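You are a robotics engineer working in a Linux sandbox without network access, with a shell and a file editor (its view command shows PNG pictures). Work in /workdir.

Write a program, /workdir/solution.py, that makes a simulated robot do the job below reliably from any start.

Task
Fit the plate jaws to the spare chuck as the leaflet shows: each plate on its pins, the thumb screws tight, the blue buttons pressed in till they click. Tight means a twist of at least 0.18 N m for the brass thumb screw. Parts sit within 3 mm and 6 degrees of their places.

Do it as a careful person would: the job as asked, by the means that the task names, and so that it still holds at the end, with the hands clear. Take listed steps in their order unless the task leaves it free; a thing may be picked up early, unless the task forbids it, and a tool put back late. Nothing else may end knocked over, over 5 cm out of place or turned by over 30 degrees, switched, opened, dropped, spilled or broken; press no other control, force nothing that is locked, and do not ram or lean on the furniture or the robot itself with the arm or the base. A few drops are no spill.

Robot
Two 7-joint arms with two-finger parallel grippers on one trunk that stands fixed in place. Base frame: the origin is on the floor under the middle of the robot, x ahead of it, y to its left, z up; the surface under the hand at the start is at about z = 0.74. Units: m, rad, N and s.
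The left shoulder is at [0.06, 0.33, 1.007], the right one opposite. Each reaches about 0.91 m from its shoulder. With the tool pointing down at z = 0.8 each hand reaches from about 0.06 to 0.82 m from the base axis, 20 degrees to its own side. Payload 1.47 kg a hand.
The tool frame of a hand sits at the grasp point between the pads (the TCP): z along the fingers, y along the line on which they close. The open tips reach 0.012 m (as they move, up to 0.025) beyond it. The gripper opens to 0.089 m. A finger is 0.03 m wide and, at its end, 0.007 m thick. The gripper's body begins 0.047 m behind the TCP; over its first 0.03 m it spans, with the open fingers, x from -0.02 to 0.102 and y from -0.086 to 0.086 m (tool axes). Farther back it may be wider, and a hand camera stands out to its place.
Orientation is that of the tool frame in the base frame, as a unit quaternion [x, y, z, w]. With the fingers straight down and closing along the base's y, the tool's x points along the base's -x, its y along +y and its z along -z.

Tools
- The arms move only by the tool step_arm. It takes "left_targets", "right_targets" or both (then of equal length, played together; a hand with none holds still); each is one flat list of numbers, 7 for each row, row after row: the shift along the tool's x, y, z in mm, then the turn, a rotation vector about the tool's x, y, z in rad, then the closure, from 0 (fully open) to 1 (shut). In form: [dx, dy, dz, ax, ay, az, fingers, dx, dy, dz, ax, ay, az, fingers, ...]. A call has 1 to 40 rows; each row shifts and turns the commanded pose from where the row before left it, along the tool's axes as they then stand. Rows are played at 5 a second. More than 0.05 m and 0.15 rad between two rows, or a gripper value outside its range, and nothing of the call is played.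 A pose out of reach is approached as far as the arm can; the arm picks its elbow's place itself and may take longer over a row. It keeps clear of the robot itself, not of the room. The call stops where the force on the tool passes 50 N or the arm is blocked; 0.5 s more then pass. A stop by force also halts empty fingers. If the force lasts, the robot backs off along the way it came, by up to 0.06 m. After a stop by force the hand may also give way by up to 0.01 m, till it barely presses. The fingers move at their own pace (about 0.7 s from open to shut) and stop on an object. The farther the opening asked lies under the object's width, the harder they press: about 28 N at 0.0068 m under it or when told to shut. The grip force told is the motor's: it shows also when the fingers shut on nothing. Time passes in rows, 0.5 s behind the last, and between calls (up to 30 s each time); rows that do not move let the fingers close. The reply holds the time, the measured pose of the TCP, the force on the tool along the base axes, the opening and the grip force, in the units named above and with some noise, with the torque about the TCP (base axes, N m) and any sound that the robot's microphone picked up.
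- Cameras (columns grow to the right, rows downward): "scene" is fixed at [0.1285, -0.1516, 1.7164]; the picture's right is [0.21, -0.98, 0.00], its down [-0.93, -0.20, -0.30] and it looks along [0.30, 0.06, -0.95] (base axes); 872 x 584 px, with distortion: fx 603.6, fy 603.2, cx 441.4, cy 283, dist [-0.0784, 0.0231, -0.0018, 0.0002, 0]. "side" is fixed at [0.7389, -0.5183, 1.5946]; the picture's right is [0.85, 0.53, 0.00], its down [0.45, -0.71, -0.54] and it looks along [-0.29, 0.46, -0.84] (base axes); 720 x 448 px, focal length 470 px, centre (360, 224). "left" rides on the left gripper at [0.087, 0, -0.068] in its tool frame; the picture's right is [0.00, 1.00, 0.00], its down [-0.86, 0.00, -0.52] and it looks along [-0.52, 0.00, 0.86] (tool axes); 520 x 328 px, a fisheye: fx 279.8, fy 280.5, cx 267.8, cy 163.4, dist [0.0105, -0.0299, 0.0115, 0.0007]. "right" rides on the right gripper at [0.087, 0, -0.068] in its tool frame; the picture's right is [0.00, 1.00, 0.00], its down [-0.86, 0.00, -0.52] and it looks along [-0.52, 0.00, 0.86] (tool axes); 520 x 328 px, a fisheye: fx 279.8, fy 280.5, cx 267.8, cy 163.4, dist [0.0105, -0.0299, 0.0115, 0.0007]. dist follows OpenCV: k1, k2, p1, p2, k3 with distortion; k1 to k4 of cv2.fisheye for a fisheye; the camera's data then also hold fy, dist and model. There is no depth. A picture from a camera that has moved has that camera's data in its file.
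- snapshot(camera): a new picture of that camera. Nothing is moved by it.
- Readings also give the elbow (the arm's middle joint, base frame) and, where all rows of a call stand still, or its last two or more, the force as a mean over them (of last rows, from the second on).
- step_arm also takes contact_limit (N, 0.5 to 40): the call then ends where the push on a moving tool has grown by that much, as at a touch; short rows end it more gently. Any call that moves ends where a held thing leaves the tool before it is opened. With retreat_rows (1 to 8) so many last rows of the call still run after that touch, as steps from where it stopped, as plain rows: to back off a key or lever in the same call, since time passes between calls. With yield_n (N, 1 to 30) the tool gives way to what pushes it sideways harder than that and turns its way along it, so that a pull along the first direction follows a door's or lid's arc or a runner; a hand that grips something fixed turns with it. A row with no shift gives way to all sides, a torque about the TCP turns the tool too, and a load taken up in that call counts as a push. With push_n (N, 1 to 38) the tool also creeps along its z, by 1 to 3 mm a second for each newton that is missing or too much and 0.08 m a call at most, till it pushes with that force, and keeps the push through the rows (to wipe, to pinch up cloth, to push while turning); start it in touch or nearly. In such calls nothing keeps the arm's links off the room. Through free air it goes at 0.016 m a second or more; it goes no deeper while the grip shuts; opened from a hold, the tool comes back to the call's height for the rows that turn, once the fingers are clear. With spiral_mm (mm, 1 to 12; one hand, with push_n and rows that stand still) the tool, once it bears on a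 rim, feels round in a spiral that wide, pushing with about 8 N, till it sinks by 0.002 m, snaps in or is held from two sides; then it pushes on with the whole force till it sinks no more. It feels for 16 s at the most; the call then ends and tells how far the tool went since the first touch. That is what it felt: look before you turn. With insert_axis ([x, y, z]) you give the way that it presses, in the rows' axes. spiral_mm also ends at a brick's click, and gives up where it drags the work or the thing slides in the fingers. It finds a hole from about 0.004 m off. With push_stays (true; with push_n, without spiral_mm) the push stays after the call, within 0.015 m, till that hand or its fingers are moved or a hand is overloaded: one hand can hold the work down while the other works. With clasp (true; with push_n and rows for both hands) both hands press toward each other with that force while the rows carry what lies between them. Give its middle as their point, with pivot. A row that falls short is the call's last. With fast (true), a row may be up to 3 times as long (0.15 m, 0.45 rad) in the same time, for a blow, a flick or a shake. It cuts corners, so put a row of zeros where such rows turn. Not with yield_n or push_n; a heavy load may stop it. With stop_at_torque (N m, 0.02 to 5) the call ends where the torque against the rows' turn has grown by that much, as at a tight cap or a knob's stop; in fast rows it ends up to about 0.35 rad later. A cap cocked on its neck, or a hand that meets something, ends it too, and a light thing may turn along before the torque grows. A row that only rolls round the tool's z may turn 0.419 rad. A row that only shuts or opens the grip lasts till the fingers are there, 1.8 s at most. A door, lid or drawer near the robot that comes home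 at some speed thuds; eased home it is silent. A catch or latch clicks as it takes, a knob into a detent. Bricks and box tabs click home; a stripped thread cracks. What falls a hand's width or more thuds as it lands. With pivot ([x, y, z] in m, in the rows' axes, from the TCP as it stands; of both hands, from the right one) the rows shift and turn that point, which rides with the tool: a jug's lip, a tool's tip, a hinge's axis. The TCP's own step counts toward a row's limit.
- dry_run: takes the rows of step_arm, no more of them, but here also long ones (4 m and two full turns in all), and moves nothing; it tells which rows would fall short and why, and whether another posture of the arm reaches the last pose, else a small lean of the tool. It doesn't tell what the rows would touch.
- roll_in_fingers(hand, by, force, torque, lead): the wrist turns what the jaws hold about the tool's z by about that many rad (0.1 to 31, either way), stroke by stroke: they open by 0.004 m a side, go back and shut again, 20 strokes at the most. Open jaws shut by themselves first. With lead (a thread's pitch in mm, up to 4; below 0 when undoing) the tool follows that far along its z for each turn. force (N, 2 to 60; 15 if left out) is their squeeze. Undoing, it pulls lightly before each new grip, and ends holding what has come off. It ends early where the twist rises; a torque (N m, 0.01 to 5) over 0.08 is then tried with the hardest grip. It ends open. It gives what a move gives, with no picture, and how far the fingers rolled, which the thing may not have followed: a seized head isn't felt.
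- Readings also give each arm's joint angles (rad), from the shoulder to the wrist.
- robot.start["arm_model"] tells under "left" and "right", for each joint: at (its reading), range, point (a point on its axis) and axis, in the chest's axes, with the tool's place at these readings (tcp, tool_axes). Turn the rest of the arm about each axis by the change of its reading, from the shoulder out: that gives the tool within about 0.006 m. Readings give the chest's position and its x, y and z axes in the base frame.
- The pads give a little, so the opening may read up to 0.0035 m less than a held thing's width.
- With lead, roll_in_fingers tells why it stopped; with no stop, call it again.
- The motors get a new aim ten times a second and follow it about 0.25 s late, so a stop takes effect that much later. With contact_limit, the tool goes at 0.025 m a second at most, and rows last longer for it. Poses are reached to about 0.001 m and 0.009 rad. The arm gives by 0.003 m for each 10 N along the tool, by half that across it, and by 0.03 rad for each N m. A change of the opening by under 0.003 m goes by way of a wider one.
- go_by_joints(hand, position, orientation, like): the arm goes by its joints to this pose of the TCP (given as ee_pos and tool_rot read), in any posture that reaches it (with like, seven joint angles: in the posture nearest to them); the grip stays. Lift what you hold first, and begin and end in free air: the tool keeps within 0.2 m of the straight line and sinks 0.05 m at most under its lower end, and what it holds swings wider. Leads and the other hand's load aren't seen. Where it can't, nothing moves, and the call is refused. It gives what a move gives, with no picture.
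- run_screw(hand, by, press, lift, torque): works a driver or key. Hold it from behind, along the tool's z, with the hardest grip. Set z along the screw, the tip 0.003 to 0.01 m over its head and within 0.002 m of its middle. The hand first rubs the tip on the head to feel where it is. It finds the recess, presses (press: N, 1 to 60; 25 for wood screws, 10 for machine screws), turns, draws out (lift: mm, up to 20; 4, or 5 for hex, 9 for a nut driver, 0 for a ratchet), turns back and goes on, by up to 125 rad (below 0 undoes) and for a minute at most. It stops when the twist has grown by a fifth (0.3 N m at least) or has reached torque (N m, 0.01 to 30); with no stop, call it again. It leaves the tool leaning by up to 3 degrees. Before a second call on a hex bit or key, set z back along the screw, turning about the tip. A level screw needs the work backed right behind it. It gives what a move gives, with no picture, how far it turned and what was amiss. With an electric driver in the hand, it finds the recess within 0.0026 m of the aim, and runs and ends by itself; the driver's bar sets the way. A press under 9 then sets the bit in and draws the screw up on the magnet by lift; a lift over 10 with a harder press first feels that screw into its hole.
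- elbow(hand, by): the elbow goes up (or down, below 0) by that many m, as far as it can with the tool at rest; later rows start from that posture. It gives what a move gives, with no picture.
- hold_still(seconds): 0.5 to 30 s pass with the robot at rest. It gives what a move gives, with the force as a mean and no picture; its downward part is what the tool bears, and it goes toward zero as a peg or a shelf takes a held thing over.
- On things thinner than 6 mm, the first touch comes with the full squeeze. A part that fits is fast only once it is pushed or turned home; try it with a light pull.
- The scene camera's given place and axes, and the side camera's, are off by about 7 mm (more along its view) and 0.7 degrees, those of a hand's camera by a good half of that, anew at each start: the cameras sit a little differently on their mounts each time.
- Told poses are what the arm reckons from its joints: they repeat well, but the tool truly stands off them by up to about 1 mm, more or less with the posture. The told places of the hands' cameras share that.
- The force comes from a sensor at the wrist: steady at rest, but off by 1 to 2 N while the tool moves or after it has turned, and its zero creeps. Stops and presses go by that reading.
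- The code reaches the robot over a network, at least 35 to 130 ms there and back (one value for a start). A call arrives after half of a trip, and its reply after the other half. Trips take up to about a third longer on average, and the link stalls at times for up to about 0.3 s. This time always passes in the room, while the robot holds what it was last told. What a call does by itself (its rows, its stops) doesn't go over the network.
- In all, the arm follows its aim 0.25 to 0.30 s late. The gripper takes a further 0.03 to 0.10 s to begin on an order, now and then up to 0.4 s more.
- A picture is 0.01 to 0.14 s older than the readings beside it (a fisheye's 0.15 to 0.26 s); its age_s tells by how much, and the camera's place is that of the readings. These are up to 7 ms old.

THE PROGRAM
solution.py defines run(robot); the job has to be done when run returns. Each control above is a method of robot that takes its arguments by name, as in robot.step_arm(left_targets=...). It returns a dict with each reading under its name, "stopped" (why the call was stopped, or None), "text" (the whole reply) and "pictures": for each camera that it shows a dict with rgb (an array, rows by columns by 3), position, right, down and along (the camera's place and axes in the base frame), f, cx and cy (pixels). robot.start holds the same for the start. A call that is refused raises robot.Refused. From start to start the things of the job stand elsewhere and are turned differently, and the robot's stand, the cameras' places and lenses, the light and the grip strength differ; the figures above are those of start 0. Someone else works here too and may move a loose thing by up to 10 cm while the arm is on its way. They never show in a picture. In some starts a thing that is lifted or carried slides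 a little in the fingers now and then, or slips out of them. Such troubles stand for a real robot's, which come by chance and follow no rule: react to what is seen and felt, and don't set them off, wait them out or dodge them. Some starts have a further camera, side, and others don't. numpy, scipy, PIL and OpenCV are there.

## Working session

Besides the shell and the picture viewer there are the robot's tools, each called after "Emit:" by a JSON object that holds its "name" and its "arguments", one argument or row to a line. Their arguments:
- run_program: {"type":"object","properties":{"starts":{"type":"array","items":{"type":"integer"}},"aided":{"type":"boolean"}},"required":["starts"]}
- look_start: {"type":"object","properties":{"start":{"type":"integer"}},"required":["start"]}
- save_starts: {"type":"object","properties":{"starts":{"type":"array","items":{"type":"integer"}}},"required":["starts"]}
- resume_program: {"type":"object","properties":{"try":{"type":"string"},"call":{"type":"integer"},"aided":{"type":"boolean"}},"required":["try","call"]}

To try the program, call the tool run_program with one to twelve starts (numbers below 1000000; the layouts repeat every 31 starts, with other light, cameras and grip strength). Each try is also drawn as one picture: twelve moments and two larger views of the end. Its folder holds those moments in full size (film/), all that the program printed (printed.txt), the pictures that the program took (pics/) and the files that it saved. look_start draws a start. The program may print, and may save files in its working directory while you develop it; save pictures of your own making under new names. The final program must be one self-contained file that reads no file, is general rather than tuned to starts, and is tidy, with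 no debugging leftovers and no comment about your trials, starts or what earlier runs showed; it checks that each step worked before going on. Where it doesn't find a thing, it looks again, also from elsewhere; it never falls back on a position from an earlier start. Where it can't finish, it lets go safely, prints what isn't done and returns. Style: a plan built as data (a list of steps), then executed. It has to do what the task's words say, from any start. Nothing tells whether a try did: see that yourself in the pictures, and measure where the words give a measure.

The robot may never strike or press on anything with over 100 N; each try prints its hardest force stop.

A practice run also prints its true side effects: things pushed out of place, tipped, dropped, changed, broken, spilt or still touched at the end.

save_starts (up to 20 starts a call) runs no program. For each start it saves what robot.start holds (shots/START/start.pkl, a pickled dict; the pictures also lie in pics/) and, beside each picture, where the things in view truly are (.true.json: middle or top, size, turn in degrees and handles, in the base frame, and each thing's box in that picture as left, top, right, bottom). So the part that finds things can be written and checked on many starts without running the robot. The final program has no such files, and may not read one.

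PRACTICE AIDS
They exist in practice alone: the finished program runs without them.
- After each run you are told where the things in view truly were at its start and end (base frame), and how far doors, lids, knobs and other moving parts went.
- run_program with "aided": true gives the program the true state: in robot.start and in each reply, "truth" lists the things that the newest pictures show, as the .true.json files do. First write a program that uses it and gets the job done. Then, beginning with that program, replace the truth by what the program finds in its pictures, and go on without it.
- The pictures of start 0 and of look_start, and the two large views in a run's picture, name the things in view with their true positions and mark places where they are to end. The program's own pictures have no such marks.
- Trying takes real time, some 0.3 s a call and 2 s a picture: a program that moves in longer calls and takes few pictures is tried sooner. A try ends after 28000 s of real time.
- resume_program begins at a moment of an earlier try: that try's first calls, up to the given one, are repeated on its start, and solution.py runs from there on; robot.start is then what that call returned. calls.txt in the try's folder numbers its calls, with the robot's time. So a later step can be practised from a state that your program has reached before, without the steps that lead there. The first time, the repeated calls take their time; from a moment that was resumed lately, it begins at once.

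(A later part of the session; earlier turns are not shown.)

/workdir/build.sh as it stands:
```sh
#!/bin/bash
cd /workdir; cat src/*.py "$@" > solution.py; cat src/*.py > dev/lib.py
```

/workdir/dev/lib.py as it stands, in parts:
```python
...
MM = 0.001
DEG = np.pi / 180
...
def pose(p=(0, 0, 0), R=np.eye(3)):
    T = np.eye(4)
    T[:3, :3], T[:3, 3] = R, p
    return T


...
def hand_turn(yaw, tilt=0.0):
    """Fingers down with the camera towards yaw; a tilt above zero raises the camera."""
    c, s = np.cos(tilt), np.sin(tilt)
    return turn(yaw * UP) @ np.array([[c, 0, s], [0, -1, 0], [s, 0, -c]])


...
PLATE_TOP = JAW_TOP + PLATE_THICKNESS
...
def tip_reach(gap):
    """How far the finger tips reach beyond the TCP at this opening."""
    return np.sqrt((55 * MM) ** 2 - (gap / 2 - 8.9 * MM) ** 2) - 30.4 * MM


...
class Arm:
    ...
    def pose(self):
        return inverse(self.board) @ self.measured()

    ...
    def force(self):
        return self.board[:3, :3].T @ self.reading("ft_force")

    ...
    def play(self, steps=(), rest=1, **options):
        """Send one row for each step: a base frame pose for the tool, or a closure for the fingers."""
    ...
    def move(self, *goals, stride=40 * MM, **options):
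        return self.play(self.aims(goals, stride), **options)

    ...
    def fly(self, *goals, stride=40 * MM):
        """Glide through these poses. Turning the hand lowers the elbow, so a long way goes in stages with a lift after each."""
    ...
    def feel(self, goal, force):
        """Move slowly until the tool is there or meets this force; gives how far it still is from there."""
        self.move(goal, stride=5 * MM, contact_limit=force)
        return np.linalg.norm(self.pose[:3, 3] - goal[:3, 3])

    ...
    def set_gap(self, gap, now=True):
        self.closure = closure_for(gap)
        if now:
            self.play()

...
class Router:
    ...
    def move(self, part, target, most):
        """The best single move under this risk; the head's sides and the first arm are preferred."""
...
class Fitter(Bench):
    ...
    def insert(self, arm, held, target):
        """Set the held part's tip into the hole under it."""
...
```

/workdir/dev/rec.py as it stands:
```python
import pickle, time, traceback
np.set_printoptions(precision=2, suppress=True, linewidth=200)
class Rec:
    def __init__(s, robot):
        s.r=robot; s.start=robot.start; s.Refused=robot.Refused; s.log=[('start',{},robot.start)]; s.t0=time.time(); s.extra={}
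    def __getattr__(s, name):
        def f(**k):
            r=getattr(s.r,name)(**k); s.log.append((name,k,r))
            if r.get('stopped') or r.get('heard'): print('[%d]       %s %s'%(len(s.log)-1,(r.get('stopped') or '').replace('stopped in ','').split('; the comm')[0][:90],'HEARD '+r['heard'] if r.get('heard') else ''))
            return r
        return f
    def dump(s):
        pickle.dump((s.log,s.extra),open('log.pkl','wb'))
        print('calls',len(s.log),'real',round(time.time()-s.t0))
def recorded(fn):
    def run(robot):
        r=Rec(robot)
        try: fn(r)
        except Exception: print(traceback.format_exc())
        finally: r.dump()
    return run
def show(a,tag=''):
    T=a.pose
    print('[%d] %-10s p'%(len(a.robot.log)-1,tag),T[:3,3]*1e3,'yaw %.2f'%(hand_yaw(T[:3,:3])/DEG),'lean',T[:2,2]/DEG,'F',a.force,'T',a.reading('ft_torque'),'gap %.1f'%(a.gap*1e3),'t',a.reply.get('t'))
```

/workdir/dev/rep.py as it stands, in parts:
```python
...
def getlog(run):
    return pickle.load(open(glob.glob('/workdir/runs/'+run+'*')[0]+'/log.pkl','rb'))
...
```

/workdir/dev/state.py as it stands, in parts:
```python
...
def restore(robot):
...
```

```bash
cd /workdir; cat > dev/plates.py <<'E'
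"""plates' true poses over a run: python dev/plates.py RUN [from to]"""
import sys; sys.path.insert(0,'dev')
from rep import *
log,ex=getlog(sys.argv[1]); a,b=(int(sys.argv[2]),int(sys.argv[3])) if len(sys.argv)>2 else (0,9999)
B=ex['Rb'][:3,3]; last={}; t=0
for i,(n,k,r) in enumerate(log):
    t=r.get('t',t)
    if not a<=i<=b or 'truth' not in r: continue
    out=[]
    for th in r['truth']:
        if 'plate' in th['name']:
            c=(np.array(th['centre'])-B)*1e3
            if np.hypot(*c[:2])>150 and c[1]>130: continue
            j=['far','left','near','right'][int(round(np.arctan2(c[1],c[0])/(np.pi/2)))%4]
            s='%s r%.0f z%.0f tilt %s yaw %s'%(j,np.hypot(*c[:2]),c[2],th.get('tilt'),th['yaw'])
            key=(round(c[2]),th.get('tilt'))
            if last.get(j)!=key: out.append(s)
            last[j]=key
    if out: print(i,n,'t %.1f'%t,' | '.join(out))
E
for s in 5 11 1 14 38; do echo == $s; python dev/plates.py 029_start$s/../029_start$s 2>&1 | head -20; done
```

```text
== 5
66 step_arm t 136.9 left r112 z104 tilt 0 yaw -176.0
67 step_arm t 140.7 left r67 z105 tilt 0 yaw 90.0
69 step_arm t 142.0 left r67 z89 tilt 0 yaw 90.0
72 step_arm t 144.8 left r66 z77 tilt 0 yaw 90.0
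85 step_arm t 168.8 right r68 z104 tilt 0 yaw -90.0
87 step_arm t 170.1 right r69 z89 tilt 0 yaw -90.0
89 step_arm t 171.2 right r68 z90 tilt 0 yaw -90.0
90 step_arm t 172.8 right r68 z77 tilt 0 yaw -90.0
102 step_arm t 190.9 left r150 z104 tilt 0 yaw -49.0 | left r66 z77 tilt 0 yaw 90.0
103 step_arm t 193.6 far r68 z103 tilt 0 yaw 0.0
105 step_arm t 194.9 far r68 z89 tilt 1 yaw 0.0
107 step_arm t 196.1 far r67 z89 tilt 0 yaw 0.0
108 step_arm t 197.6 far r68 z77 tilt 0 yaw 0.0
120 step_arm t 217.6 left r79 z105 tilt 0 yaw -132.0
121 step_arm t 220.2 left r66 z77 tilt 0 yaw 90.0 | near r68 z105 tilt 0 yaw -180.0
123 step_arm t 221.5 near r67 z89 tilt 0 yaw -180.0
126 step_arm t 224.2 near r67 z77 tilt 0 yaw -180.0
144 step_arm t 255.7 far r115 z31 tilt 149 yaw -177.0 | left r66 z77 tilt 4 yaw 90.0
145 step_arm t 256.7 far r117 z27 tilt 158 yaw -176.0 | left r67 z77 tilt 6 yaw 90.0
== 11
67 step_arm t 133.8 left r113 z105 tilt 0 yaw -176.0
70 step_arm t 138.9 left r67 z89 tilt 0 yaw 90.0
72 step_arm t 140.0 left r69 z90 tilt 0 yaw 90.0
73 step_arm t 141.7 left r67 z77 tilt 1 yaw 90.0
74 step_arm t 142.7 left r67 z77 tilt 0 yaw 90.0
86 step_arm t 166.5 right r68 z104 tilt 0 yaw -90.0
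88 step_arm t 167.8 right r67 z89 tilt 0 yaw -90.0
91 step_arm t 170.8 right r67 z77 tilt 0 yaw -90.0
92 step_arm t 171.8 right r67 z79 tilt 0 yaw -90.0
93 step_arm t 172.8 right r67 z77 tilt 0 yaw -90.0
103 step_arm t 189.5 left r150 z105 tilt 0 yaw -49.0 | left r67 z77 tilt 0 yaw 90.0
104 step_arm t 192.1 far r67 z105 tilt 0 yaw 0.0
106 step_arm t 193.6 far r66 z88 tilt 0 yaw 0.0
108 step_arm t 194.8 far r67 z89 tilt 1 yaw 0.0
109 step_arm t 196.2 far r67 z82 tilt 1 yaw 0.0
110 step_arm t 197.2 far r65 z90 tilt 0 yaw 0.0
112 step_arm t 198.4 far r67 z89 tilt 0 yaw 0.0
113 step_arm t 199.8 far r67 z83 tilt 1 yaw 0.0
114 step_arm t 200.8 far r66 z89 tilt 0 yaw 0.0
117 step_arm t 203.4 far r68 z84 tilt 0 yaw 0.0
== 1
110 step_arm t 225.9 left r111 z106 tilt 0 yaw -176.0
111 step_arm t 229.7 left r68 z104 tilt 0 yaw 90.0
113 step_arm t 231.2 left r68 z90 tilt 0 yaw 90.0
114 snapshot t 231.2 left r68 z89 tilt 0 yaw 90.0
115 step_arm t 232.4 left r68 z90 tilt 0 yaw 90.0
116 step_arm t 233.9 left r68 z77 tilt 0 yaw 90.0
129 step_arm t 259.9 right r68 z105 tilt 0 yaw -90.0
131 step_arm t 261.3 right r67 z89 tilt 0 yaw -90.0
133 step_arm t 262.5 right r67 z90 tilt 0 yaw -90.0
134 step_arm t 264.2 right r68 z77 tilt 0 yaw -90.0
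146 step_arm t 283.7 left r150 z104 tilt 0 yaw -49.0 | left r67 z77 tilt 0 yaw 90.0
147 step_arm t 286.3 far r68 z105 tilt 0 yaw 0.0
149 step_arm t 287.8 far r68 z88 tilt 0 yaw 0.0
151 step_arm t 289.0 far r68 z90 tilt 0 yaw 0.0
152 step_arm t 290.5 far r67 z77 tilt 0 yaw 0.0
153 step_arm t 291.6 far r67 z78 tilt 0 yaw 0.0
154 step_arm t 292.6 far r67 z77 tilt 0 yaw 0.0
164 step_arm t 310.9 left r80 z104 tilt 0 yaw -131.0
165 step_arm t 313.5 left r67 z77 tilt 0 yaw 90.0 | near r67 z105 tilt 0 yaw 180.0
167 step_arm t 315.0 near r67 z90 tilt 1 yaw -180.0
== 14
83 step_arm t 190.2 left r111 z105 tilt 0 yaw -177.0
84 step_arm t 194.1 left r67 z106 tilt 1 yaw 90.0
85 snapshot t 194.1 left r67 z105 tilt 1 yaw 90.0
86 step_arm t 195.4 left r67 z89 tilt 1 yaw 90.0
88 step_arm t 196.5 left r67 z90 tilt 0 yaw 90.0
89 step_arm t 198.1 left r66 z77 tilt 0 yaw 90.0
102 step_arm t 221.9 right r68 z104 tilt 0 yaw -90.0
104 step_arm t 223.2 right r68 z89 tilt 0 yaw -90.0
107 step_arm t 225.9 right r68 z77 tilt 0 yaw -90.0
119 step_arm t 244.5 left r149 z104 tilt 0 yaw -49.0 | left r66 z77 tilt 0 yaw 90.0
120 step_arm t 247.1 far r67 z105 tilt 0 yaw 0.0
122 step_arm t 248.4 far r68 z89 tilt 0 yaw 0.0
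125 step_arm t 251.1 far r68 z77 tilt 0 yaw 0.0
137 step_arm t 270.4 left r79 z105 tilt 0 yaw -131.0
138 step_arm t 272.9 left r66 z77 tilt 0 yaw 90.0 | near r67 z105 tilt 0 yaw -180.0
140 step_arm t 274.3 near r67 z88 tilt 0 yaw 180.0
142 step_arm t 275.4 near r67 z89 tilt 0 yaw 180.0
143 step_arm t 276.9 near r67 z77 tilt 1 yaw 180.0
144 step_arm t 277.9 near r67 z77 tilt 0 yaw 180.0
175 step_arm t 330.9 right r69 z77 tilt 2 yaw -90.0
== 38
110 step_arm t 245.2 left r113 z105 tilt 0 yaw -177.0
111 step_arm t 249.0 left r68 z105 tilt 1 yaw 90.0
113 step_arm t 250.3 left r68 z89 tilt 0 yaw 90.0
116 step_arm t 253.1 left r67 z77 tilt 0 yaw 90.0
129 step_arm t 277.3 right r68 z105 tilt 1 yaw -90.0
131 step_arm t 278.6 right r68 z90 tilt 0 yaw -90.0
133 step_arm t 279.7 right r66 z89 tilt 0 yaw -90.0
134 step_arm t 281.2 right r68 z77 tilt 0 yaw -90.0
146 step_arm t 299.8 left r152 z106 tilt 0 yaw -48.0 | left r67 z77 tilt 0 yaw 90.0
147 step_arm t 302.4 far r68 z104 tilt 0 yaw 0.0
149 step_arm t 303.7 far r67 z89 tilt 0 yaw 0.0
151 step_arm t 304.8 far r68 z90 tilt 0 yaw 0.0
152 step_arm t 306.3 far r68 z82 tilt 0 yaw 0.0
153 step_arm t 307.3 far r68 z90 tilt 0 yaw 0.0
156 step_arm t 309.9 far r68 z83 tilt 1 yaw 0.0
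157 step_arm t 310.8 far r68 z91 tilt 0 yaw 0.0
159 step_arm t 311.9 far r69 z90 tilt 0 yaw 0.0
160 step_arm t 313.4 far r70 z84 tilt 0 yaw 0.0
161 step_arm t 314.4 far r69 z89 tilt 0 yaw 0.0
163 step_arm t 315.6 far r69 z90 tilt 0 yaw 0.0
```

```bash
cd /workdir; python dev/plates.py 029_start11 118 230; echo; python dev/plates.py 029_start1/../029_start1 168 280 2>&1 | head -20; echo; python dev/plates.py 029_start14 145 240; echo; python dev/plates.py 029_start38 164 260 | head -30; ls runs | tail -8
```

```text
118 step_arm t 204.4 right r67 z77 tilt 0 yaw -90.0 | far r67 z89 tilt 0 yaw 0.0 | left r67 z77 tilt 0 yaw 90.0
121 step_arm t 207.3 far r67 z77 tilt 0 yaw 0.0
133 step_arm t 227.5 left r78 z104 tilt 0 yaw -132.0
134 step_arm t 230.1 left r67 z77 tilt 0 yaw 90.0 | near r69 z104 tilt 0 yaw 180.0
136 step_arm t 231.5 near r68 z90 tilt 0 yaw 180.0
138 step_arm t 232.6 near r68 z89 tilt 0 yaw 180.0
139 step_arm t 234.3 near r68 z77 tilt 0 yaw 180.0
172 step_arm t 304.6 right r73 z77 tilt 6 yaw -92.0 | far r118 z26 tilt 159 yaw -178.0 | left r63 z77 tilt 6 yaw 88.0

168 snapshot t 315.0 right r67 z77 tilt 0 yaw -90.0 | far r67 z77 tilt 0 yaw 0.0 | left r67 z77 tilt 0 yaw 90.0 | near r67 z90 tilt 1 yaw -180.0
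170 step_arm t 317.9 near r67 z77 tilt 0 yaw -180.0
188 step_arm t 350.0 left r68 z77 tilt 7 yaw 90.0
203 step_arm t 376.4 right r67 z77 tilt 5 yaw -90.0 | far r115 z17 tilt 180 yaw 171.0 | left r68 z77 tilt 6 yaw 89.0 | near r69 z77 tilt 5 yaw 179.0
235 step_arm t 441.1 near r68 z97 tilt 5 yaw 179.0
236 step_arm t 445.0 near r3 z133 tilt 3 yaw -94.0
237 step_arm t 448.8 far r67 z105 tilt 0 yaw -1.0
238 snapshot t 448.8 far r115 z17 tilt 180 yaw 171.0 | far r67 z105 tilt 0 yaw -1.0
239 step_arm t 450.2 far r115 z17 tilt 180 yaw 171.0 | far r67 z91 tilt 1 yaw -1.0
240 snapshot t 450.2 far r115 z17 tilt 180 yaw 171.0 | far r67 z90 tilt 1 yaw -1.0
241 step_arm t 451.5 far r115 z17 tilt 180 yaw 171.0 | far r67 z89 tilt 0 yaw -1.0
242 step_arm t 453.3 far r115 z17 tilt 180 yaw 171.0 | far r67 z77 tilt 0 yaw -1.0
243 step_arm t 454.3 far r115 z17 tilt 180 yaw 171.0 | far r66 z77 tilt 0 yaw -1.0
244 step_arm t 455.4 far r115 z17 tilt 180 yaw 171.0 | far r66 z77 tilt 0 yaw -1.0
245 step_arm t 457.3 far r115 z17 tilt 180 yaw 171.0 | far r66 z77 tilt 0 yaw -1.0
246 step_arm t 458.3 far r115 z17 tilt 180 yaw 171.0 | far r66 z77 tilt 0 yaw -1.0
247 step_arm t 460.0 far r115 z17 tilt 180 yaw 171.0 | far r66 z77 tilt 0 yaw -1.0
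248 snapshot t 460.0 far r115 z17 tilt 180 yaw 171.0 | far r66 z77 tilt 0 yaw -1.0
249 step_arm t 461.0 far r115 z17 tilt 180 yaw 171.0 | far r66 z77 tilt 0 yaw -1.0
250 step_arm t 465.6 far r115 z17 tilt 180 yaw 171.0 | far r66 z77 tilt 0 yaw -1.0

145 step_arm t 278.9 right r68 z77 tilt 0 yaw -90.0 | far r67 z77 tilt 0 yaw 0.0 | left r66 z77 tilt 0 yaw 90.0 | near r67 z77 tilt 0 yaw 180.0
175 step_arm t 330.9 right r69 z77 tilt 2 yaw -90.0
190 step_arm t 359.6 right r70 z77 tilt 3 yaw -91.0 | near r127 z17 tilt 180 yaw -5.0

164 step_arm t 317.1 right r67 z77 tilt 0 yaw -90.0 | far r68 z77 tilt 0 yaw 0.0 | left r67 z77 tilt 0 yaw 90.0
165 step_arm t 318.1 far r67 z78 tilt 0 yaw 0.0
166 step_arm t 319.1 far r67 z77 tilt 0 yaw 0.0
176 step_arm t 336.2 left r78 z104 tilt 0 yaw -131.0
177 step_arm t 338.8 left r67 z77 tilt 0 yaw 90.0 | near r68 z105 tilt 0 yaw 180.0
179 step_arm t 340.1 near r67 z90 tilt 0 yaw 179.0
181 step_arm t 341.2 near r67 z90 tilt 1 yaw 180.0
182 step_arm t 342.8 near r67 z77 tilt 0 yaw 180.0
200 step_arm t 374.1 right r115 z34 tilt 165 yaw 91.0 | far r129 z17 tilt 180 yaw 179.0 | left r67 z77 tilt 6 yaw 90.0 | near r83 z41 tilt 90 yaw -78.0
201 step_arm t 375.1 right r102 z28 tilt 156 yaw 90.0 | near r81 z39 tilt 90 yaw -71.0
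027_start5
028_start5
029_start0
029_start1
029_start11
029_start14
029_start38
029_start5
```

```bash
cd /workdir; cat dev/joints.py; python dev/joints.py 029_start5 134 148 f; python - <<'E'
import sys; sys.path.insert(0,'dev')
from rep import *
log,ex=getlog('029_start5')
for i in range(140,147):
    print(i,log[i][0],[(t['centre'],t['tilt'],t['yaw']) for t in log[i][2]['truth'] if 'plate' in t['name'] or ('screw' in t['name'] and t['centre'][2]>0.8)])
E
```

```text
from rep import *
log,ex=getlog(sys.argv[1]); a,b=int(sys.argv[2]),int(sys.argv[3])
B=inverse(ex['Rb']) if 'Rb' in ex else np.eye(4)
for i in range(a,min(b+1,len(log))):
    n,k,r=log[i]
    if 'right_ee_pos' in r:
        s=k.get('hand') or ('right' if 'right_targets' in k else 'left')
        R=Rotation.from_quat(r[s+'_tool_rot']).as_matrix()
        print(i,s[0],len(k.get(s+'_targets',[]))//7,r['t'],apply(B,r[s+'_ee_pos']).round(4)*1e3,'yaw %.0f tilt %.0f'%(hand_yaw(R)/DEG,np.arcsin(R[2,0])/DEG),*( (r[s+'_ft_force'],r[s+'_ft_torque'],r[s+'_finger_gap']) if len(sys.argv)>4 else (np.array(r[s+'_joint angles']),np.array(r[s+'_elbow']))),(r['stopped'] or '')[14:75],r.get('heard') or '')
135 l 17 240.3 [-97.9 448.4 289.5] yaw -0 tilt -0 [0.2, 0.3, -2.1] [-0.04, 0.03, 0.0] 0.0884  
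136 r 15 243.9 [133.1 -73.  109.3] yaw 0 tilt -0 [-0.1, -0.1, 0.3] [0.0, -0.01, 0.0] 0.0347  
138 r 12 247.0 [133.3 -74.6  58.6] yaw 0 tilt -0 [-0.1, -0.3, -0.4] [0.04, -0.01, 0.0] 0.0347  
139 r 1 248.0 [133.1 -74.4  58.7] yaw 0 tilt 0 [0.2, -0.1, 0.1] [0.03, 0.03, 0.0] 0.0261  
140 r 5 249.6 [133.7 -74.3  78.3] yaw 0 tilt 0 [-0.1, 0.1, -0.7] [-0.02, -0.01, 0.0] 0.0261  
141 r 14 253.0 [  3.1  56.  145.4] yaw 30 tilt 0 [0.1, 0.0, -0.9] [0.0, 0.01, -0.01] 0.0261  
143 r 2 254.1 [  5.3  55.5 134.8] yaw 30 tilt -1 [0.2, 0.3, -0.7] [-0.04, 0.02, -0.01] 0.0261  
144 r 5 255.7 [  5.   56.2 119.2] yaw 30 tilt -1 [0.4, 0.4, -0.5] [0.06, 0.01, 0.01] 0.0257  
145 r 1 256.7 [  5.2  55.8 118.4] yaw 30 tilt -1 [0.0, -0.2, -0.2] [0.02, 0.01, 0.01] 0.0347  
146 r 5 258.3 [  5.2  55.8 168.5] yaw 30 tilt -1 [-0.2, -0.3, -0.3] [0.05, -0.03, 0.01] 0.0347  
148 r 10 261.4 [ -8.9   1.2 176.3] yaw 0 tilt 20 [-0.3, 0.0, 0.3] [-0.01, 0.0, 0.01] 0.0884  
140 step_arm [([0.485, -0.182, 0.817], 0, -90.0), ([0.552, -0.115, 0.817], 0, 0.0), ([0.485, -0.048, 0.817], 0, 90.0), ([0.418, -0.115, 0.817], 0, -180.0)]
141 step_arm [([0.485, -0.182, 0.817], 0, -90.0), ([0.552, -0.115, 0.817], 0, 0.0), ([0.485, -0.048, 0.817], 0, 90.0), ([0.418, -0.115, 0.817], 0, -180.0), ([0.484, -0.061, 0.855], 0, -64.0)]
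142 snapshot [([0.485, -0.182, 0.817], 0, -90.0), ([0.552, -0.115, 0.817], 0, 0.0), ([0.485, -0.048, 0.817], 0, 90.0), ([0.418, -0.115, 0.817], 0, -180.0), ([0.484, -0.061, 0.855], 0, -64.0)]
143 step_arm [([0.485, -0.182, 0.817], 0, -90.0), ([0.552, -0.115, 0.817], 0, 0.0), ([0.485, -0.048, 0.817], 0, 90.0), ([0.418, -0.115, 0.817], 0, -180.0), ([0.486, -0.062, 0.845], 1, -64.0)]
144 step_arm [([0.485, -0.182, 0.817], 0, -90.0), ([0.6, -0.115, 0.771], 149, -177.0), ([0.486, -0.048, 0.817], 4, 90.0), ([0.418, -0.115, 0.817], 0, 180.0), ([0.485, -0.061, 0.829], 1, -66.0)]
145 step_arm [([0.485, -0.182, 0.817], 0, -90.0), ([0.602, -0.116, 0.767], 158, -176.0), ([0.486, -0.047, 0.817], 6, 90.0), ([0.418, -0.115, 0.817], 0, 180.0), ([0.486, -0.061, 0.828], 0, -68.0)]
146 step_arm [([0.485, -0.182, 0.817], 0, -90.0), ([0.602, -0.116, 0.767], 158, -176.0), ([0.486, -0.047, 0.817], 6, 90.0), ([0.418, -0.115, 0.817], 0, 180.0), ([0.486, -0.061, 0.828], 0, -68.0)]
```

```bash
cd /workdir; for x in "11 152 176" "38 192 202" "14 158 192"; do set -- $x; echo "== $1"; awk -v a=$2 -v b=$3 '{ if (match($0,/^\[[0-9]+\]/)) { n=substr($0,2,RLENGTH-2)+0; if (n>=a && n<=b) print } }' runs/029_start$1/printed.txt | grep -v "elbow \[.*->" | cut -c1-170; done; echo == 1;  awk -v a=180 -v b=206 '{ if (match($0,/^\[[0-9]+\]/)) { n=substr($0,2,RLENGTH-2)+0; if (n>=a && n<=b) print } }' runs/029_start1/printed.txt | cut -c1-170
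```

```text
== 11
[152]     grasp gap 25.5 force 28.4 elbow [ 0.03 -0.33  1.3 ]
[153]     feel 10N left 0.4 F [-0.2  0.1 -0.9] gap 25.5
[155]     in hand share 0.90 shift [ 0.11  0.24 -0.28] ang 1.2 tip [ 0.68  0.24 -0.39]
[157]       row 5 (right hand): the force on the tool changed by as much as was asked 
[157]     feel 3N left 0.4 F [-0.1  0.5  0.3] gap 25.5
[160]     chuck [ 0.23 -0.44] yaw -0.07
[160]     confirm th ok share 0.88 shift [ 0.28  0.45 -0.04] ang 2.7
[162]     chuck [ 0.21 -0.13] yaw -0.04
[162]   inspect True
[162]   carry th[  62.6 -249.2   44.4] lean 0 h -180 | right w26 risk 3.9 bend 0 x -8 d 5.5 yaw 15 tilt 0 roll 0 -> th[  0.2 -54.1  99.3] lean 0 h -180 t 271.9
[164]     confirm th ok share 0.78 shift [-0.55 -1.32  0.06] ang 6.0
[165]     feel 5N left 1.1 F [-0.1 -0.3  0.1] gap 35.1
[166]     grasp gap 26.4 force 27.9 elbow [ 0.13 -0.32  1.3 ]
[167]     feel 10N left 1.5 F [ 0.1 -0.  -0.6] gap 26.4
[169]     in hand share 0.87 shift [-0.15  0.35  0.14] ang 2.3 tip [0.99 0.35 0.12]
[171]       row 4 (right hand): the force on the tool changed by as much as was asked 
[171]     feel 3N left 8.7 F [ 0.  -0.8 -0.6] gap 26.4
[175]     chuck [-0.46 -4.35] yaw -2.15
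[175]     confirm th ok share 0.80 shift [-0.16 -0.51 -0.12] ang 1.9
== 38
[193]     confirm th ok share 0.93 shift [-0.22 -0.61 -0.  ] ang 1.1
[194]     feel 5N left 0.9 F [-0.2  0.1  0.2] gap 34.9
[195]     grasp gap 25.9 force 28.2 elbow [ 0.27 -0.15  1.12]
[196]     feel 10N left 0.9 F [ 0.  -0.  -0.8] gap 25.9
[198]     in hand share 0.97 shift [-0.39  0.19  0.3 ] ang 1.0 tip [0.07 0.19 0.22]
[200]       row 5 (right hand): the force on the tool changed by as much as was asked HEARD thud
[200]     feel 3N left 0.6 F [-0.5  0.4  0.3] gap 25.9
== 14
[159]     in hand share 0.87 shift [-0.66  0.31  0.33] ang 2.2 tip [0.38 0.31 0.68]
[161]       row 5 (right hand): the force on the tool changed by as much as was asked 
[161]     feel 3N left 1.0 F [ 0.3 -0.  -0.2] gap 25.5
[164]     chuck [ 0.08 -0.16] yaw -0.16
[164]     confirm th ok share 0.74 shift [-0.33  0.09 -0.08] ang 2.3
[166]     chuck [0.14 0.25] yaw -0.13
[166]     plate off [-0.68  0.12  0.35] [-0.69 -1.76 -0.16]
[166]   inspect True
[166]   carry th[ 125.4 -101.    40. ] lean 0 h -180 | right w26 risk 3.9 bend 0 x -8 d 5.5 yaw 90 tilt 0 roll 0 -> th[  0.  -53.7  99.3] lean 0 h -180 t 313.6
[168]     confirm th ok share 0.73 shift [ 0.16 -0.33  0.07] ang 3.4
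[169]     feel 5N left 0.5 F [-0.2 -0.1  0.4] gap 35.2
[170]     grasp gap 26.0 force 27.4 elbow [ 0.32 -0.27  1.13]
[171]     feel 10N left 0.7 F [ 0.3  0.1 -0.8] gap 26.0
[173]     in hand share 0.90 shift [-0.73  0.26  0.41] ang 0.1 tip [-0.69  0.26  0.41]
[175]       row 5 (right hand): the force on the tool changed by as much as was asked 
[175]     feel 3N left 0.8 F [-0.6 -0.3 -0. ] gap 26.0
[178]     chuck [ 0.03 -0.24] yaw -0.16
[178]     confirm th ok share 0.86 shift [ 0.44 -0.09  0.06] ang 1.4
[180]     chuck [ 0.22 -0.17] yaw -0.19
[180]   inspect True
[180]   carry th[-152.8 -174.5   27.1] lean 0 h -180 | right w26 risk 3.9 bend 0 x 0 d 5.5 yaw 15 tilt 0 roll 0 -> th[54.2 -0.3 99.3] lean 0 h -180 t 337.6
[182]     confirm th ok share 0.90 shift [-0.01  0.03  0.06] ang 1.4
[183]     feel 5N left 0.4 F [-0.1  0.1  0.2] gap 35.2
[184]     grasp gap 26.0 force 28.5 elbow [ 0.14 -0.3   1.29]
[185]     feel 10N left 0.3 F [-0.1 -0.  -0.8] gap 26.0
[187]     in hand share 0.85 shift [-0.16  0.38 -0.04] ang 0.1 tip [-0.2   0.38 -0.04]
[189]       row 3 (right hand): the force on the tool changed by as much as was asked 
[189]     feel 3N left 9.9 F [-0.5 -0.3 -0.6] gap 26.0
[190]       row 2 (right hand): it sank and bears again, or is held from two sides 
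== 1
[181]     confirm th ok share 0.85 shift [ 0.25 -0.32 -0.13] ang 2.4
[182]     feel 5N left 0.9 F [-0.1  0.1  0.2] gap 34.4
[183]     grasp gap 25.6 force 27.9 elbow [ 0.14 -0.24  1.28]
[184]     feel 10N left 0.8 F [ 0.3  0.4 -1.2] gap 25.6
[186]     in hand share 0.88 shift [-0.67  0.46  0.47] ang 1.7 tip [0.18 0.46 0.45]
[188]       row 5 (right hand): the force on the tool changed by as much as was asked 
[188]     feel 3N left 0.9 F [0.2 0.2 0.4] gap 25.6
[191]     chuck [ 0.32 -0.12] yaw 0.04
[191]     confirm th ok share 0.83 shift [ 0.1  -0.11 -0.07] ang 1.6
[193]     chuck [0.38 0.15] yaw 0.11
[193]   inspect True
[193]   carry th[ 118.4 -150.    44.9] lean 0 h -180 | right w26 risk 3.9 bend 0 x -8 d 5.5 yaw 30 tilt 0 roll 0 -> th[  0.5 -53.9  99.3] lean 0 h -180 t 356.8
[195]     confirm th ok share 0.91 shift [-0.51 -0.44 -0.01] ang 1.6
[196]     feel 5N left 0.5 F [ 0.6 -0.1  0.1] gap 34.8
[197]     grasp gap 25.6 force 27.3 elbow [ 0.23 -0.27  1.25]
[198]     feel 10N left 0.8 F [-0.1  0.1 -0.8] gap 25.6
[200]     in hand share 0.87 shift [-1.62  0.35  0.6 ] ang 1.1 tip [-2.13  0.35  0.59]
[202]       row 4 (right hand): the force on the tool changed by as much as was asked 
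[202]     feel 3N left 9.2 F [ 0.4 -0.1 -0.5] gap 25.6
[203]       row 2 (right hand): it sank and bears again, or is held from two sides 
[206]     chuck [-0.32  0.42] yaw -0.57
[206]     confirm th ok share 0.88 shift [ 0.18 -0.41 -0.11] ang 1.0
```

```bash
cd /workdir; ls v | head -50; ls shots/0 shots/0/pics; cat dev/mkstate.py; cat dev/x1.py | head -40
```

```text
a.png
b.png
c.png
m0.png
m12.png
m16.png
m20.png
m24.png
m28.png
m4.png
m8.png
shots/0:
pics
start.pkl

shots/0/pics:
000_left.json
000_left.png
000_left.true.json
000_right.json
000_right.png
000_right.true.json
000_scene.json
000_scene.png
000_scene.true.json
000_side.json
000_side.png
000_side.true.json
# usage: mkstate.py RUN  -> dev/state.py with the calibration of that run
import sys,base64,pickle
from rep import *
log,ex=getlog(sys.argv[1]); arms=arms_of(log,ex)
st={s:dict(board=a.board.tolist(),mount=a.mount.tolist(),told_mount=a.told_mount.tolist()) for s,a in arms.items()}
open('/workdir/dev/state.py','w').write('STATE=%r\n'%st+'''
def restore(robot):
    out=[]
    for s in ('left','right'):
        if 'pictures' not in robot.start or s not in robot.start['pictures']:
            robot.start.setdefault('pictures',{})[s]=robot.r.snapshot(camera=s)['pictures'][s]
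        a=Arm(robot,s)
        for k,v in STATE[s].items(): setattr(a,k,np.array(v))
        out.append(a)
    return out
''')
@recorded
def run(robot):
    L,a=restore(robot)
    def yaw(tag):
        r=robot.snapshot(camera='right'); T=r.get('truth')
        T=T['things'] if isinstance(T,dict) else T
        s=[t for t in T if 'screw' in t['name'] and t['centre'][2]>0.81]; p=[t for t in T if 'plate' in t['name'] and t['centre'][2]>0.81 and t['centre'][1]>-0.08]
        print(tag,'hand %.1f'%(hand_yaw(a.pose)/DEG),'screw',[(t['yaw'],t['centre']) for t in s],'plate',[(t['yaw'],t['centre']) for t in p])
        return s
    def tz(): return a.reading('ft_torque')[2]
    a.set_gap(0.035); print(yaw('start'))
    a.play([a.aim@pose(R=turn(-k*0.41*UP)) for k in range(1,13)]); a.feel(a.pose,5)
    a.set_gap(0); tw=[]; hot=0
    for k in range(60):
        a.play([a.aim@pose(R=turn((0.05 if hot else 0.12)*UP))],rest=0); tw.append(tz())
        if hot or (k>2 and tw[-1]-np.median(tw[-6:-1])>0.07):
            hot+=1; yaw('%d %.2f'%(k,tw[-1]))
        if hot>11: break
    print(np.array(tw))
    def bias():
        a.set_gap(0.035); b=[]
        for _ in range(6): a.play(); b.append(tz())
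        print('bias',np.array(b),np.mean(b))
    bias(); yaw('open')
    for rep in range(3):
        a.play([a.aim@pose(R=turn(-k*0.41*UP)) for k in range(1,7)]); a.set_gap(0)
        a.play([a.aim@pose(R=turn(k*0.41*UP)) for k in range(1,7)],rest=0); print('end',tz()); a.set_gap(0.035); yaw('fast stroke')
    for rep in range(2):
        a.play([a.aim@pose(R=turn(-k*0.41*UP)) for k in range(1,3)]); a.set_gap(0)
        a.play([a.aim@pose(R=turn(k*0.04*UP)) for k in range(1,21)],rest=0); print('end',tz()); a.set_gap(0.035); yaw('slow stroke')
    for lim in (0.16,0.19,0.22,0.25):
        a.play([a.aim@pose(R=turn(-k*0.41*UP)) for k in range(1,3)]); a.set_gap(0); y=hand_yaw(a.pose)
        a.play([a.aim@pose(R=turn(k*0.1*UP)) for k in range(1,9)],rest=0,stop_at_torque=lim); print('limit',lim,'turned',(y-hand_yaw(a.pose))/DEG); a.set_gap(0.035)
    yaw('end')
```

```bash
cd /workdir; python dev/mkstate.py 029_start5; cat > dev/xh.py <<'E'
def things(r):
    T=r.get('truth'); return T['things'] if isinstance(T,dict) else T
def plates(a,tag=''):
    B=a.board[:3,3]; out=[]
    for th in things(a.reply):
        c=(np.array(th['centre'])-B)*1e3
        if 'plate' in th['name'] and np.hypot(*c[:2])<150:
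            j=['far','left','near','right'][int(round(np.arctan2(c[1],c[0])/(np.pi/2)))%4]
            out.append('%s r%.0f z%.0f t%s'%(j,np.hypot(*c[:2]),c[2],th.get('tilt')))
        elif 'screw' in th['name'] and c[2]>70: out.append('screw %s t%s'%(c.round(0),th.get('tilt')))
    T=a.pose
    print('[%d] %-8s'%(len(a.robot.log)-1,tag),(T[:3,3]*1e3).round(1),'F',a.force.round(1),'|',' | '.join(sorted(out)))
E
cat > dev/x2.py <<'E'
@recorded
def run(robot):
    L,a=restore(robot)
    a.set_gap(0)
    tip=tip_reach(0)
    def over(x,y,z,yaw=0): return pose([x*MM,y*MM,PLATE_TOP+tip+z*MM],hand_turn(yaw*DEG))
    # press the far plate home, hard
    a.fly(over(50,0,30,90)); a.fly(over(50,0,3,90)); plates(a,'over')
    a.feel(over(50,0,-3,90),3); plates(a,'touch')
    a.play(rest=12,push_n=36); plates(a,'pushed')
    a.fly(over(50,0,15,90)); plates(a,'off')
    # tip it by its rim
    a.fly(over(94,0,15,90)); a.fly(over(94,0,2,90)); plates(a,'rim')
    for z in np.arange(1,-9,-0.7):
        a.move(over(94,0,z,90)); plates(a,'%.1f'%z)
        if a.force[2]>5: break
    a.fly(over(94,0,15,90)); plates(a,'off')
    # tip the right plate by its rim, and back off at each depth
    a.fly(over(0,-94,15,0)); a.fly(over(0,-94,2,0)); plates(a,'rim')
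    for z in np.arange(0.5,-5,-0.7):
        a.move(over(0,-94,z,0)); plates(a,'%.1f'%z)
        a.move(over(0,-94,4,0)); plates(a,'  up')
E
./build.sh dev/rec.py dev/state.py dev/xh.py dev/x2.py
```

```text
(no output)
```

Emit:
{"name": "resume_program", "arguments": {
  "try": "029_start5",
  "call": 134,
  "aided": true
}}

```text
start 5: the program ran to its end; ended at 242 s after 5 calls; force stops 0; side effects: none; picture: runs/030_start5/film.png
truly, at the start (base frame, m): aluminium jaw plate middle [0.423, 0.123, 0.765], turned -90.0 degrees; aluminium jaw plate middle [0.571, 0.123, 0.765], turned -90.0 degrees; aluminium jaw plate middle [0.423, 0.03, 0.765], turned -90.0 degrees; aluminium jaw plate middle [0.571, 0.03, 0.765], turned -90.0 degrees; brass thumb screw middle [0.526, -0.212, 0.769], turned -77.0 degrees; brass thumb screw middle [0.576, -0.39, 0.769], turned 94.0 degrees; brass thumb screw middle [0.614, -0.189, 0.769], turned -93.0 degrees; brass thumb screw middle [0.507, -0.387, 0.769], turned -82.0 degrees; blue rubber button middle [0.329, -0.124, 0.753], turned 170.0 degrees; blue rubber button middle [0.333, -0.179, 0.753], turned -113.0 degrees; blue rubber button middle [0.37, -0.116, 0.765], turned 75.0 degrees; blue rubber button middle [0.61, -0.055, 0.765], turned -47.0 degrees; blue rubber button middle [0.327, -0.051, 0.753], turned 36.0 degrees; blue rubber button middle [0.578, -0.139, 0.765], turned 150.0 degrees; blue rubber button middle [0.623, -0.109, 0.765], turned -16.0 degrees; blue rubber button middle [0.38, -0.197, 0.765], turned 68.0 degrees
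truly, at the end (base frame, m): aluminium jaw plate middle [0.485, -0.182, 0.817], turned -90.0 degrees; aluminium jaw plate middle [0.552, -0.115, 0.817], turned 0.0 degrees; aluminium jaw plate middle [0.485, -0.048, 0.817], turned 90.0 degrees; aluminium jaw plate middle [0.418, -0.115, 0.817], turned -180.0 degrees; brass thumb screw middle [0.545, -0.265, 0.774], turned -20.0 degrees; brass thumb screw middle [0.576, -0.39, 0.769], turned 94.0 degrees; brass thumb screw middle [0.614, -0.189, 0.769], turned -93.0 degrees; brass thumb screw middle [0.507, -0.387, 0.769], turned -82.0 degrees; blue rubber button middle [0.329, -0.124, 0.753], turned 170.0 degrees; blue rubber button middle [0.333, -0.179, 0.753], turned -113.0 degrees; blue rubber button middle [0.37, -0.116, 0.765], turned 75.0 degrees; blue rubber button middle [0.61, -0.055, 0.765], turned -47.0 degrees; blue rubber button middle [0.327, -0.051, 0.753], turned 36.0 degrees; blue rubber button middle [0.385, -0.355, 0.77], turned 150.0 degrees; blue rubber button middle [0.623, -0.109, 0.765], turned -16.0 degrees; blue rubber button middle [0.38, -0.197, 0.765], turned 68.0 degrees
Traceback (most recent call last):
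  File "solution.py", line 1986, in run
    try: fn(r)
         ~~^^^
  File "solution.py", line 2023, in run
    a.fly(over(50,0,30,90)); a.fly(over(50,0,3,90)); plates(a,'over')
    ~~~~~^^^^^^^^^^^^^^^^^^
  File "solution.py", line 613, in fly
    raise Trouble(f"the {self.side} arm falls short of a pose")
<run_path>.Trouble: the right arm falls short of a pose

calls 5 real 12
```

```bash
cd /workdir; python - <<'E'
import sys; sys.path.insert(0,'dev')
from rep import *
log,ex=getlog('030_start5')
for i,(n,k,r) in enumerate(log):
    print(i,n,{a:(len(b)//7 if isinstance(b,list) else b) for a,b in k.items()},r.get('right_ee_pos'),r.get('right_tool_rot'),r.get('right_joint angles'),r.get('left_ee_pos'),r.get('stopped'))
print(log[-1][2]['text'][:1500])
E
python dev/joints.py 029_start5 130 137
```

```text
0 start {} [0.4547, -0.5038, 1.0092] [1.0, 0.001, -0.001, -0.003] [0.798, -0.354, -1.075, 2.07, -0.321, 1.264, -0.15] [0.4765, -0.1162, 0.9178] None
1 step_arm {'right_targets': 1} [0.4547, -0.5037, 1.0092] [1.0, 0.001, -0.001, -0.003] [0.798, -0.354, -1.075, 2.07, -0.321, 1.264, -0.15] [0.4765, -0.1162, 0.9178] None
2 step_arm {'right_targets': 14} [0.5441, -0.1366, 0.8755] [0.701, 0.712, 0.015, -0.038] [2.409, -0.71, -1.862, 1.925, -0.682, 1.084, -0.764] [0.4853, -0.0822, 0.8977] None
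3 elbow {'hand': 'right', 'by': 0.055271696887152943} [0.5439, -0.1365, 0.8755] [0.7, 0.713, 0.016, -0.039] [2.407, -0.71, -1.861, 1.927, -0.682, 1.082, -0.766] [0.4851, -0.0823, 0.8976] None
4 step_arm {'right_targets': 2} [0.5436, -0.136, 0.8752] [0.7, 0.713, 0.016, -0.039] [2.407, -0.712, -1.861, 1.927, -0.682, 1.08, -0.766] [0.4848, -0.0819, 0.8974] None
t: 242.5
left_ee_pos: [0.4848, -0.0819, 0.8974]
left_tool_rot: [0.984, 0.031, 0.173, -0.002]
left_ft_force: [-1.6, 44.0, -10.4]
left_ft_torque: [-1.76, -0.87, 0.74]
left_finger_gap: 0.0884
left_gripper_force: 0.0
left_joint angles: [0.789, 0.337, 0.059, 1.887, -0.431, 0.74, 1.201]
left_elbow: [0.1609, 0.2241, 1.266]
right_ee_pos: [0.5436, -0.136, 0.8752]
right_tool_rot: [0.7, 0.713, 0.016, -0.039]
right_ft_force: [2.6, -44.5, 9.0]
right_ft_torque: [3.3, 1.46, 1.59]
right_finger_gap: 0.0
right_gripper_force: 15.8
right_joint angles: [2.407, -0.712, -1.861, 1.927, -0.682, 1.08, -0.766]
right_elbow: [0.244, -0.428, 1.219]
right hand out of reach, approached as far as the arm can: row 1 (row 1: the arm would meet the other arm; short by 0.023 m and 0.087 rad)
right joints allow a turn about the tool's z of: [0.0, -2.618]
chest position: [-0.0001, 0.0, 1.0069]
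chest axes: [[1.0, 0.0, 0.0], [0.0, 1.0, 0.0], [0.0, 0.0, 1.0]]
130 l 1 229.3 [-67.4  -2.1  95.1] yaw -90 tilt 0 [ 0.52  0.52  0.43  1.78 -0.26  0.89 -0.51] [0.21 0.22 1.24]  
131 l 5 230.9 [-67.5  -2.7 145.2] yaw -90 tilt 0 [ 0.51  0.45  0.45  1.74 -0.22  1.   -0.54] [0.2  0.23 1.25]  
133 l 18 235.7 [ -8.5  -2.2 177.8] yaw -0 tilt 20 [ 0.81  0.37  0.09  1.78 -0.42  0.81  1.15] [0.16 0.22 1.26]  
135 l 17 240.3 [-97.9 448.4 289.5] yaw -0 tilt -0 [ 0.42 -0.56 -0.34  2.34 -0.19  1.34  0.17] [-0.04  0.39  1.28]  
136 r 15 243.9 [133.1 -73.  109.3] yaw 0 tilt -0 [ 0.88  0.62 -0.76  1.73  0.5   1.   -0.07] [ 0.22 -0.2   1.22]  
```

```bash
cd /workdir; sed -i 's/    L,a=restore(robot)/    a,R=restore(robot)/' dev/x2.py; ./build.sh dev/rec.py dev/state.py dev/xh.py dev/x2.py
```

```text
(no output)
```

Emit:
{"name": "resume_program", "arguments": {
  "try": "029_start5",
  "call": 134,
  "aided": true
}}

```text
start 5: the program ran to its end; ended at 248 s after 8 calls; force stops 0; side effects: jaw plate is still touched; picture: runs/031_start5/film.png
truly, at the start (base frame, m): aluminium jaw plate middle [0.423, 0.123, 0.765], turned -90.0 degrees; aluminium jaw plate middle [0.571, 0.123, 0.765], turned -90.0 degrees; aluminium jaw plate middle [0.423, 0.03, 0.765], turned -90.0 degrees; aluminium jaw plate middle [0.571, 0.03, 0.765], turned -90.0 degrees; brass thumb screw middle [0.526, -0.212, 0.769], turned -77.0 degrees; brass thumb screw middle [0.576, -0.39, 0.769], turned 94.0 degrees; brass thumb screw middle [0.614, -0.189, 0.769], turned -93.0 degrees; brass thumb screw middle [0.507, -0.387, 0.769], turned -82.0 degrees; blue rubber button middle [0.329, -0.124, 0.753], turned 170.0 degrees; blue rubber button middle [0.333, -0.179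, 0.753], turned -113.0 degrees; blue rubber button middle [0.37, -0.116, 0.765], turned 75.0 degrees; blue rubber button middle [0.61, -0.055, 0.765], turned -47.0 degrees; blue rubber button middle [0.327, -0.051, 0.753], turned 36.0 degrees; blue rubber button middle [0.578, -0.139, 0.765], turned 150.0 degrees; blue rubber button middle [0.623, -0.109, 0.765], turned -16.0 degrees; blue rubber button middle [0.38, -0.197, 0.765], turned 68.0 degrees
truly, at the end (base frame, m): aluminium jaw plate middle [0.485, -0.182, 0.817], turned -91.0 degrees; aluminium jaw plate middle [0.553, -0.116, 0.817], turned -1.0 degrees; aluminium jaw plate middle [0.487, -0.048, 0.817], turned 89.0 degrees; aluminium jaw plate middle [0.419, -0.114, 0.817], turned 179.0 degrees; brass thumb screw middle [0.545, -0.265, 0.774], turned -20.0 degrees; brass thumb screw middle [0.576, -0.39, 0.769], turned 94.0 degrees; brass thumb screw middle [0.614, -0.189, 0.769], turned -93.0 degrees; brass thumb screw middle [0.507, -0.387, 0.769], turned -82.0 degrees; blue rubber button middle [0.329, -0.124, 0.753], turned 170.0 degrees; blue rubber button middle [0.333, -0.179, 0.753], turned -113.0 degrees; blue rubber button middle [0.37, -0.116, 0.765], turned 75.0 degrees; blue rubber button middle [0.61, -0.055, 0.765], turned -47.0 degrees; blue rubber button middle [0.327, -0.051, 0.753], turned 36.0 degrees; blue rubber button middle [0.385, -0.355, 0.77], turned 150.0 degrees; blue rubber button middle [0.623, -0.109, 0.765], turned -16.0 degrees; blue rubber button middle [0.38, -0.197, 0.765], turned 68.0 degrees
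[3] over     [ 49.7   0.7 108.4] F [ 0.1 -0.4 -0.1] | far r68 z77 t0 | left r68 z77 t0 | near r66 z77 t0 | right r66 z77 t0
[4]       row 3 (left hand): the force on the tool changed by as much as was asked 
[4] touch    [ 50.    0.5 107. ] F [-0.3  0.3  0.3] | far r69 z77 t0 | left r68 z77 t0 | near r66 z77 t0 | right r66 z77 t0
[5] pushed   [ 51.5  -0.8 106.8] F [-14.4  13.3  36.3] | far r69 z77 t0 | left r68 z77 t0 | near r65 z77 t0 | right r66 z77 t0
Traceback (most recent call last):
  File "solution.py", line 1986, in run
    try: fn(r)
         ~~^^^
  File "solution.py", line 2026, in run
    a.fly(over(50,0,15,90)); plates(a,'off')
    ~~~~~^^^^^^^^^^^^^^^^^^
  File "solution.py", line 613, in fly
    raise Trouble(f"the {self.side} arm falls short of a pose")
<run_path>.Trouble: the left arm falls short of a pose

calls 8 real 27
```

```bash
cd /workdir; python - <<'E'
import sys; sys.path.insert(0,'dev')
from rep import *
log,ex=getlog('031_start5')
for i,(n,k,r) in enumerate(log):
    print(i,n,{a:(np.round(np.reshape(b,(-1,7))[:,:3].sum(0),1) if isinstance(b,list) else b) for a,b in k.items()},r.get('left_ee_pos'),r.get('left_ft_force'),r.get('stopped'))
print(log[5][2]['text'][-700:])
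E
```

```text
0 start {} [0.4764, -0.1163, 0.9179] [0.2, 0.7, -1.6] None
1 step_arm {'left_targets': array([0., 0., 0.])} [0.4764, -0.1163, 0.9179] [0.6, 0.7, -1.7] None
2 step_arm {'left_targets': array([30.7, 34.2, 50.2])} [0.5343, -0.1155, 0.8747] [0.0, 0.1, -0.1] None
3 step_arm {'left_targets': array([-0.2,  0.1, 26.5])} [0.5342, -0.1151, 0.8483] [0.1, -0.4, -0.1] None
4 step_arm {'left_targets': array([-0.4,  0.1,  5.8]), 'contact_limit': 3} [0.5345, -0.1153, 0.8469] [-0.3, 0.3, 0.3] stopped in row 3 (left hand): the force on the tool changed by as much as was asked; the commanded pose now lies on the row's line, as far along as the tool got
5 step_arm {'left_targets': array([0., 0., 0.]), 'push_n': 36} [0.536, -0.1166, 0.8467] [-14.3, 13.4, 36.3] None
6 step_arm {'left_targets': array([  0.7,  -1.4, -13.9])} [0.5362, -0.1164, 0.8468] [0.5, 0.5, 13.8] None
7 step_arm {'left_targets': array([  0.5,  -1.7, -13.8])} [0.5318, -0.1143, 0.8486] [-0.1, 0.0, -0.3] None
: [0.35, 0.32, -0.06]
left_finger_gap: 0.0
left_gripper_force: 13.5
left_joint angles: [0.806, 0.749, -0.075, 1.318, 0.056, 1.072, 2.29]
left_elbow: [0.227, 0.1611, 1.1859]
right_ee_pos: [0.4536, -0.5033, 1.0097]
right_tool_rot: [1.0, 0.001, 0.0, -0.003]
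right_ft_force: [0.0, -0.3, 0.2]
right_mean force: [0.07, -0.3, 0.27]
right_ft_torque: [0.05, 0.01, 0.01]
right_finger_gap: 0.0347
right_gripper_force: 0.1
right_joint angles: [0.798, -0.353, -1.075, 2.07, -0.321, 1.264, -0.15]
right_elbow: [0.039, -0.4179, 1.2909]
left joints allow a turn about the tool's z of: [5.76, -0.873]
chest position: [-0.0007, 0.0005, 1.007]
chest axes: [[1.0, 0.0, 0.001], [0.0, 1.0, -0.0004], [-0.001, 0.0004, 1.0]]
```

```bash
cd /workdir; sed -i "s/    a.fly(over(50,0,15,90)); plates(a,'off')/    a.glide([over(50,0,45,90)],0.01); a.fly(over(50,0,15,90)); plates(a,'off')/" dev/x2.py; ./build.sh dev/rec.py dev/state.py dev/xh.py dev/x2.py
```

```text
(no output)
```

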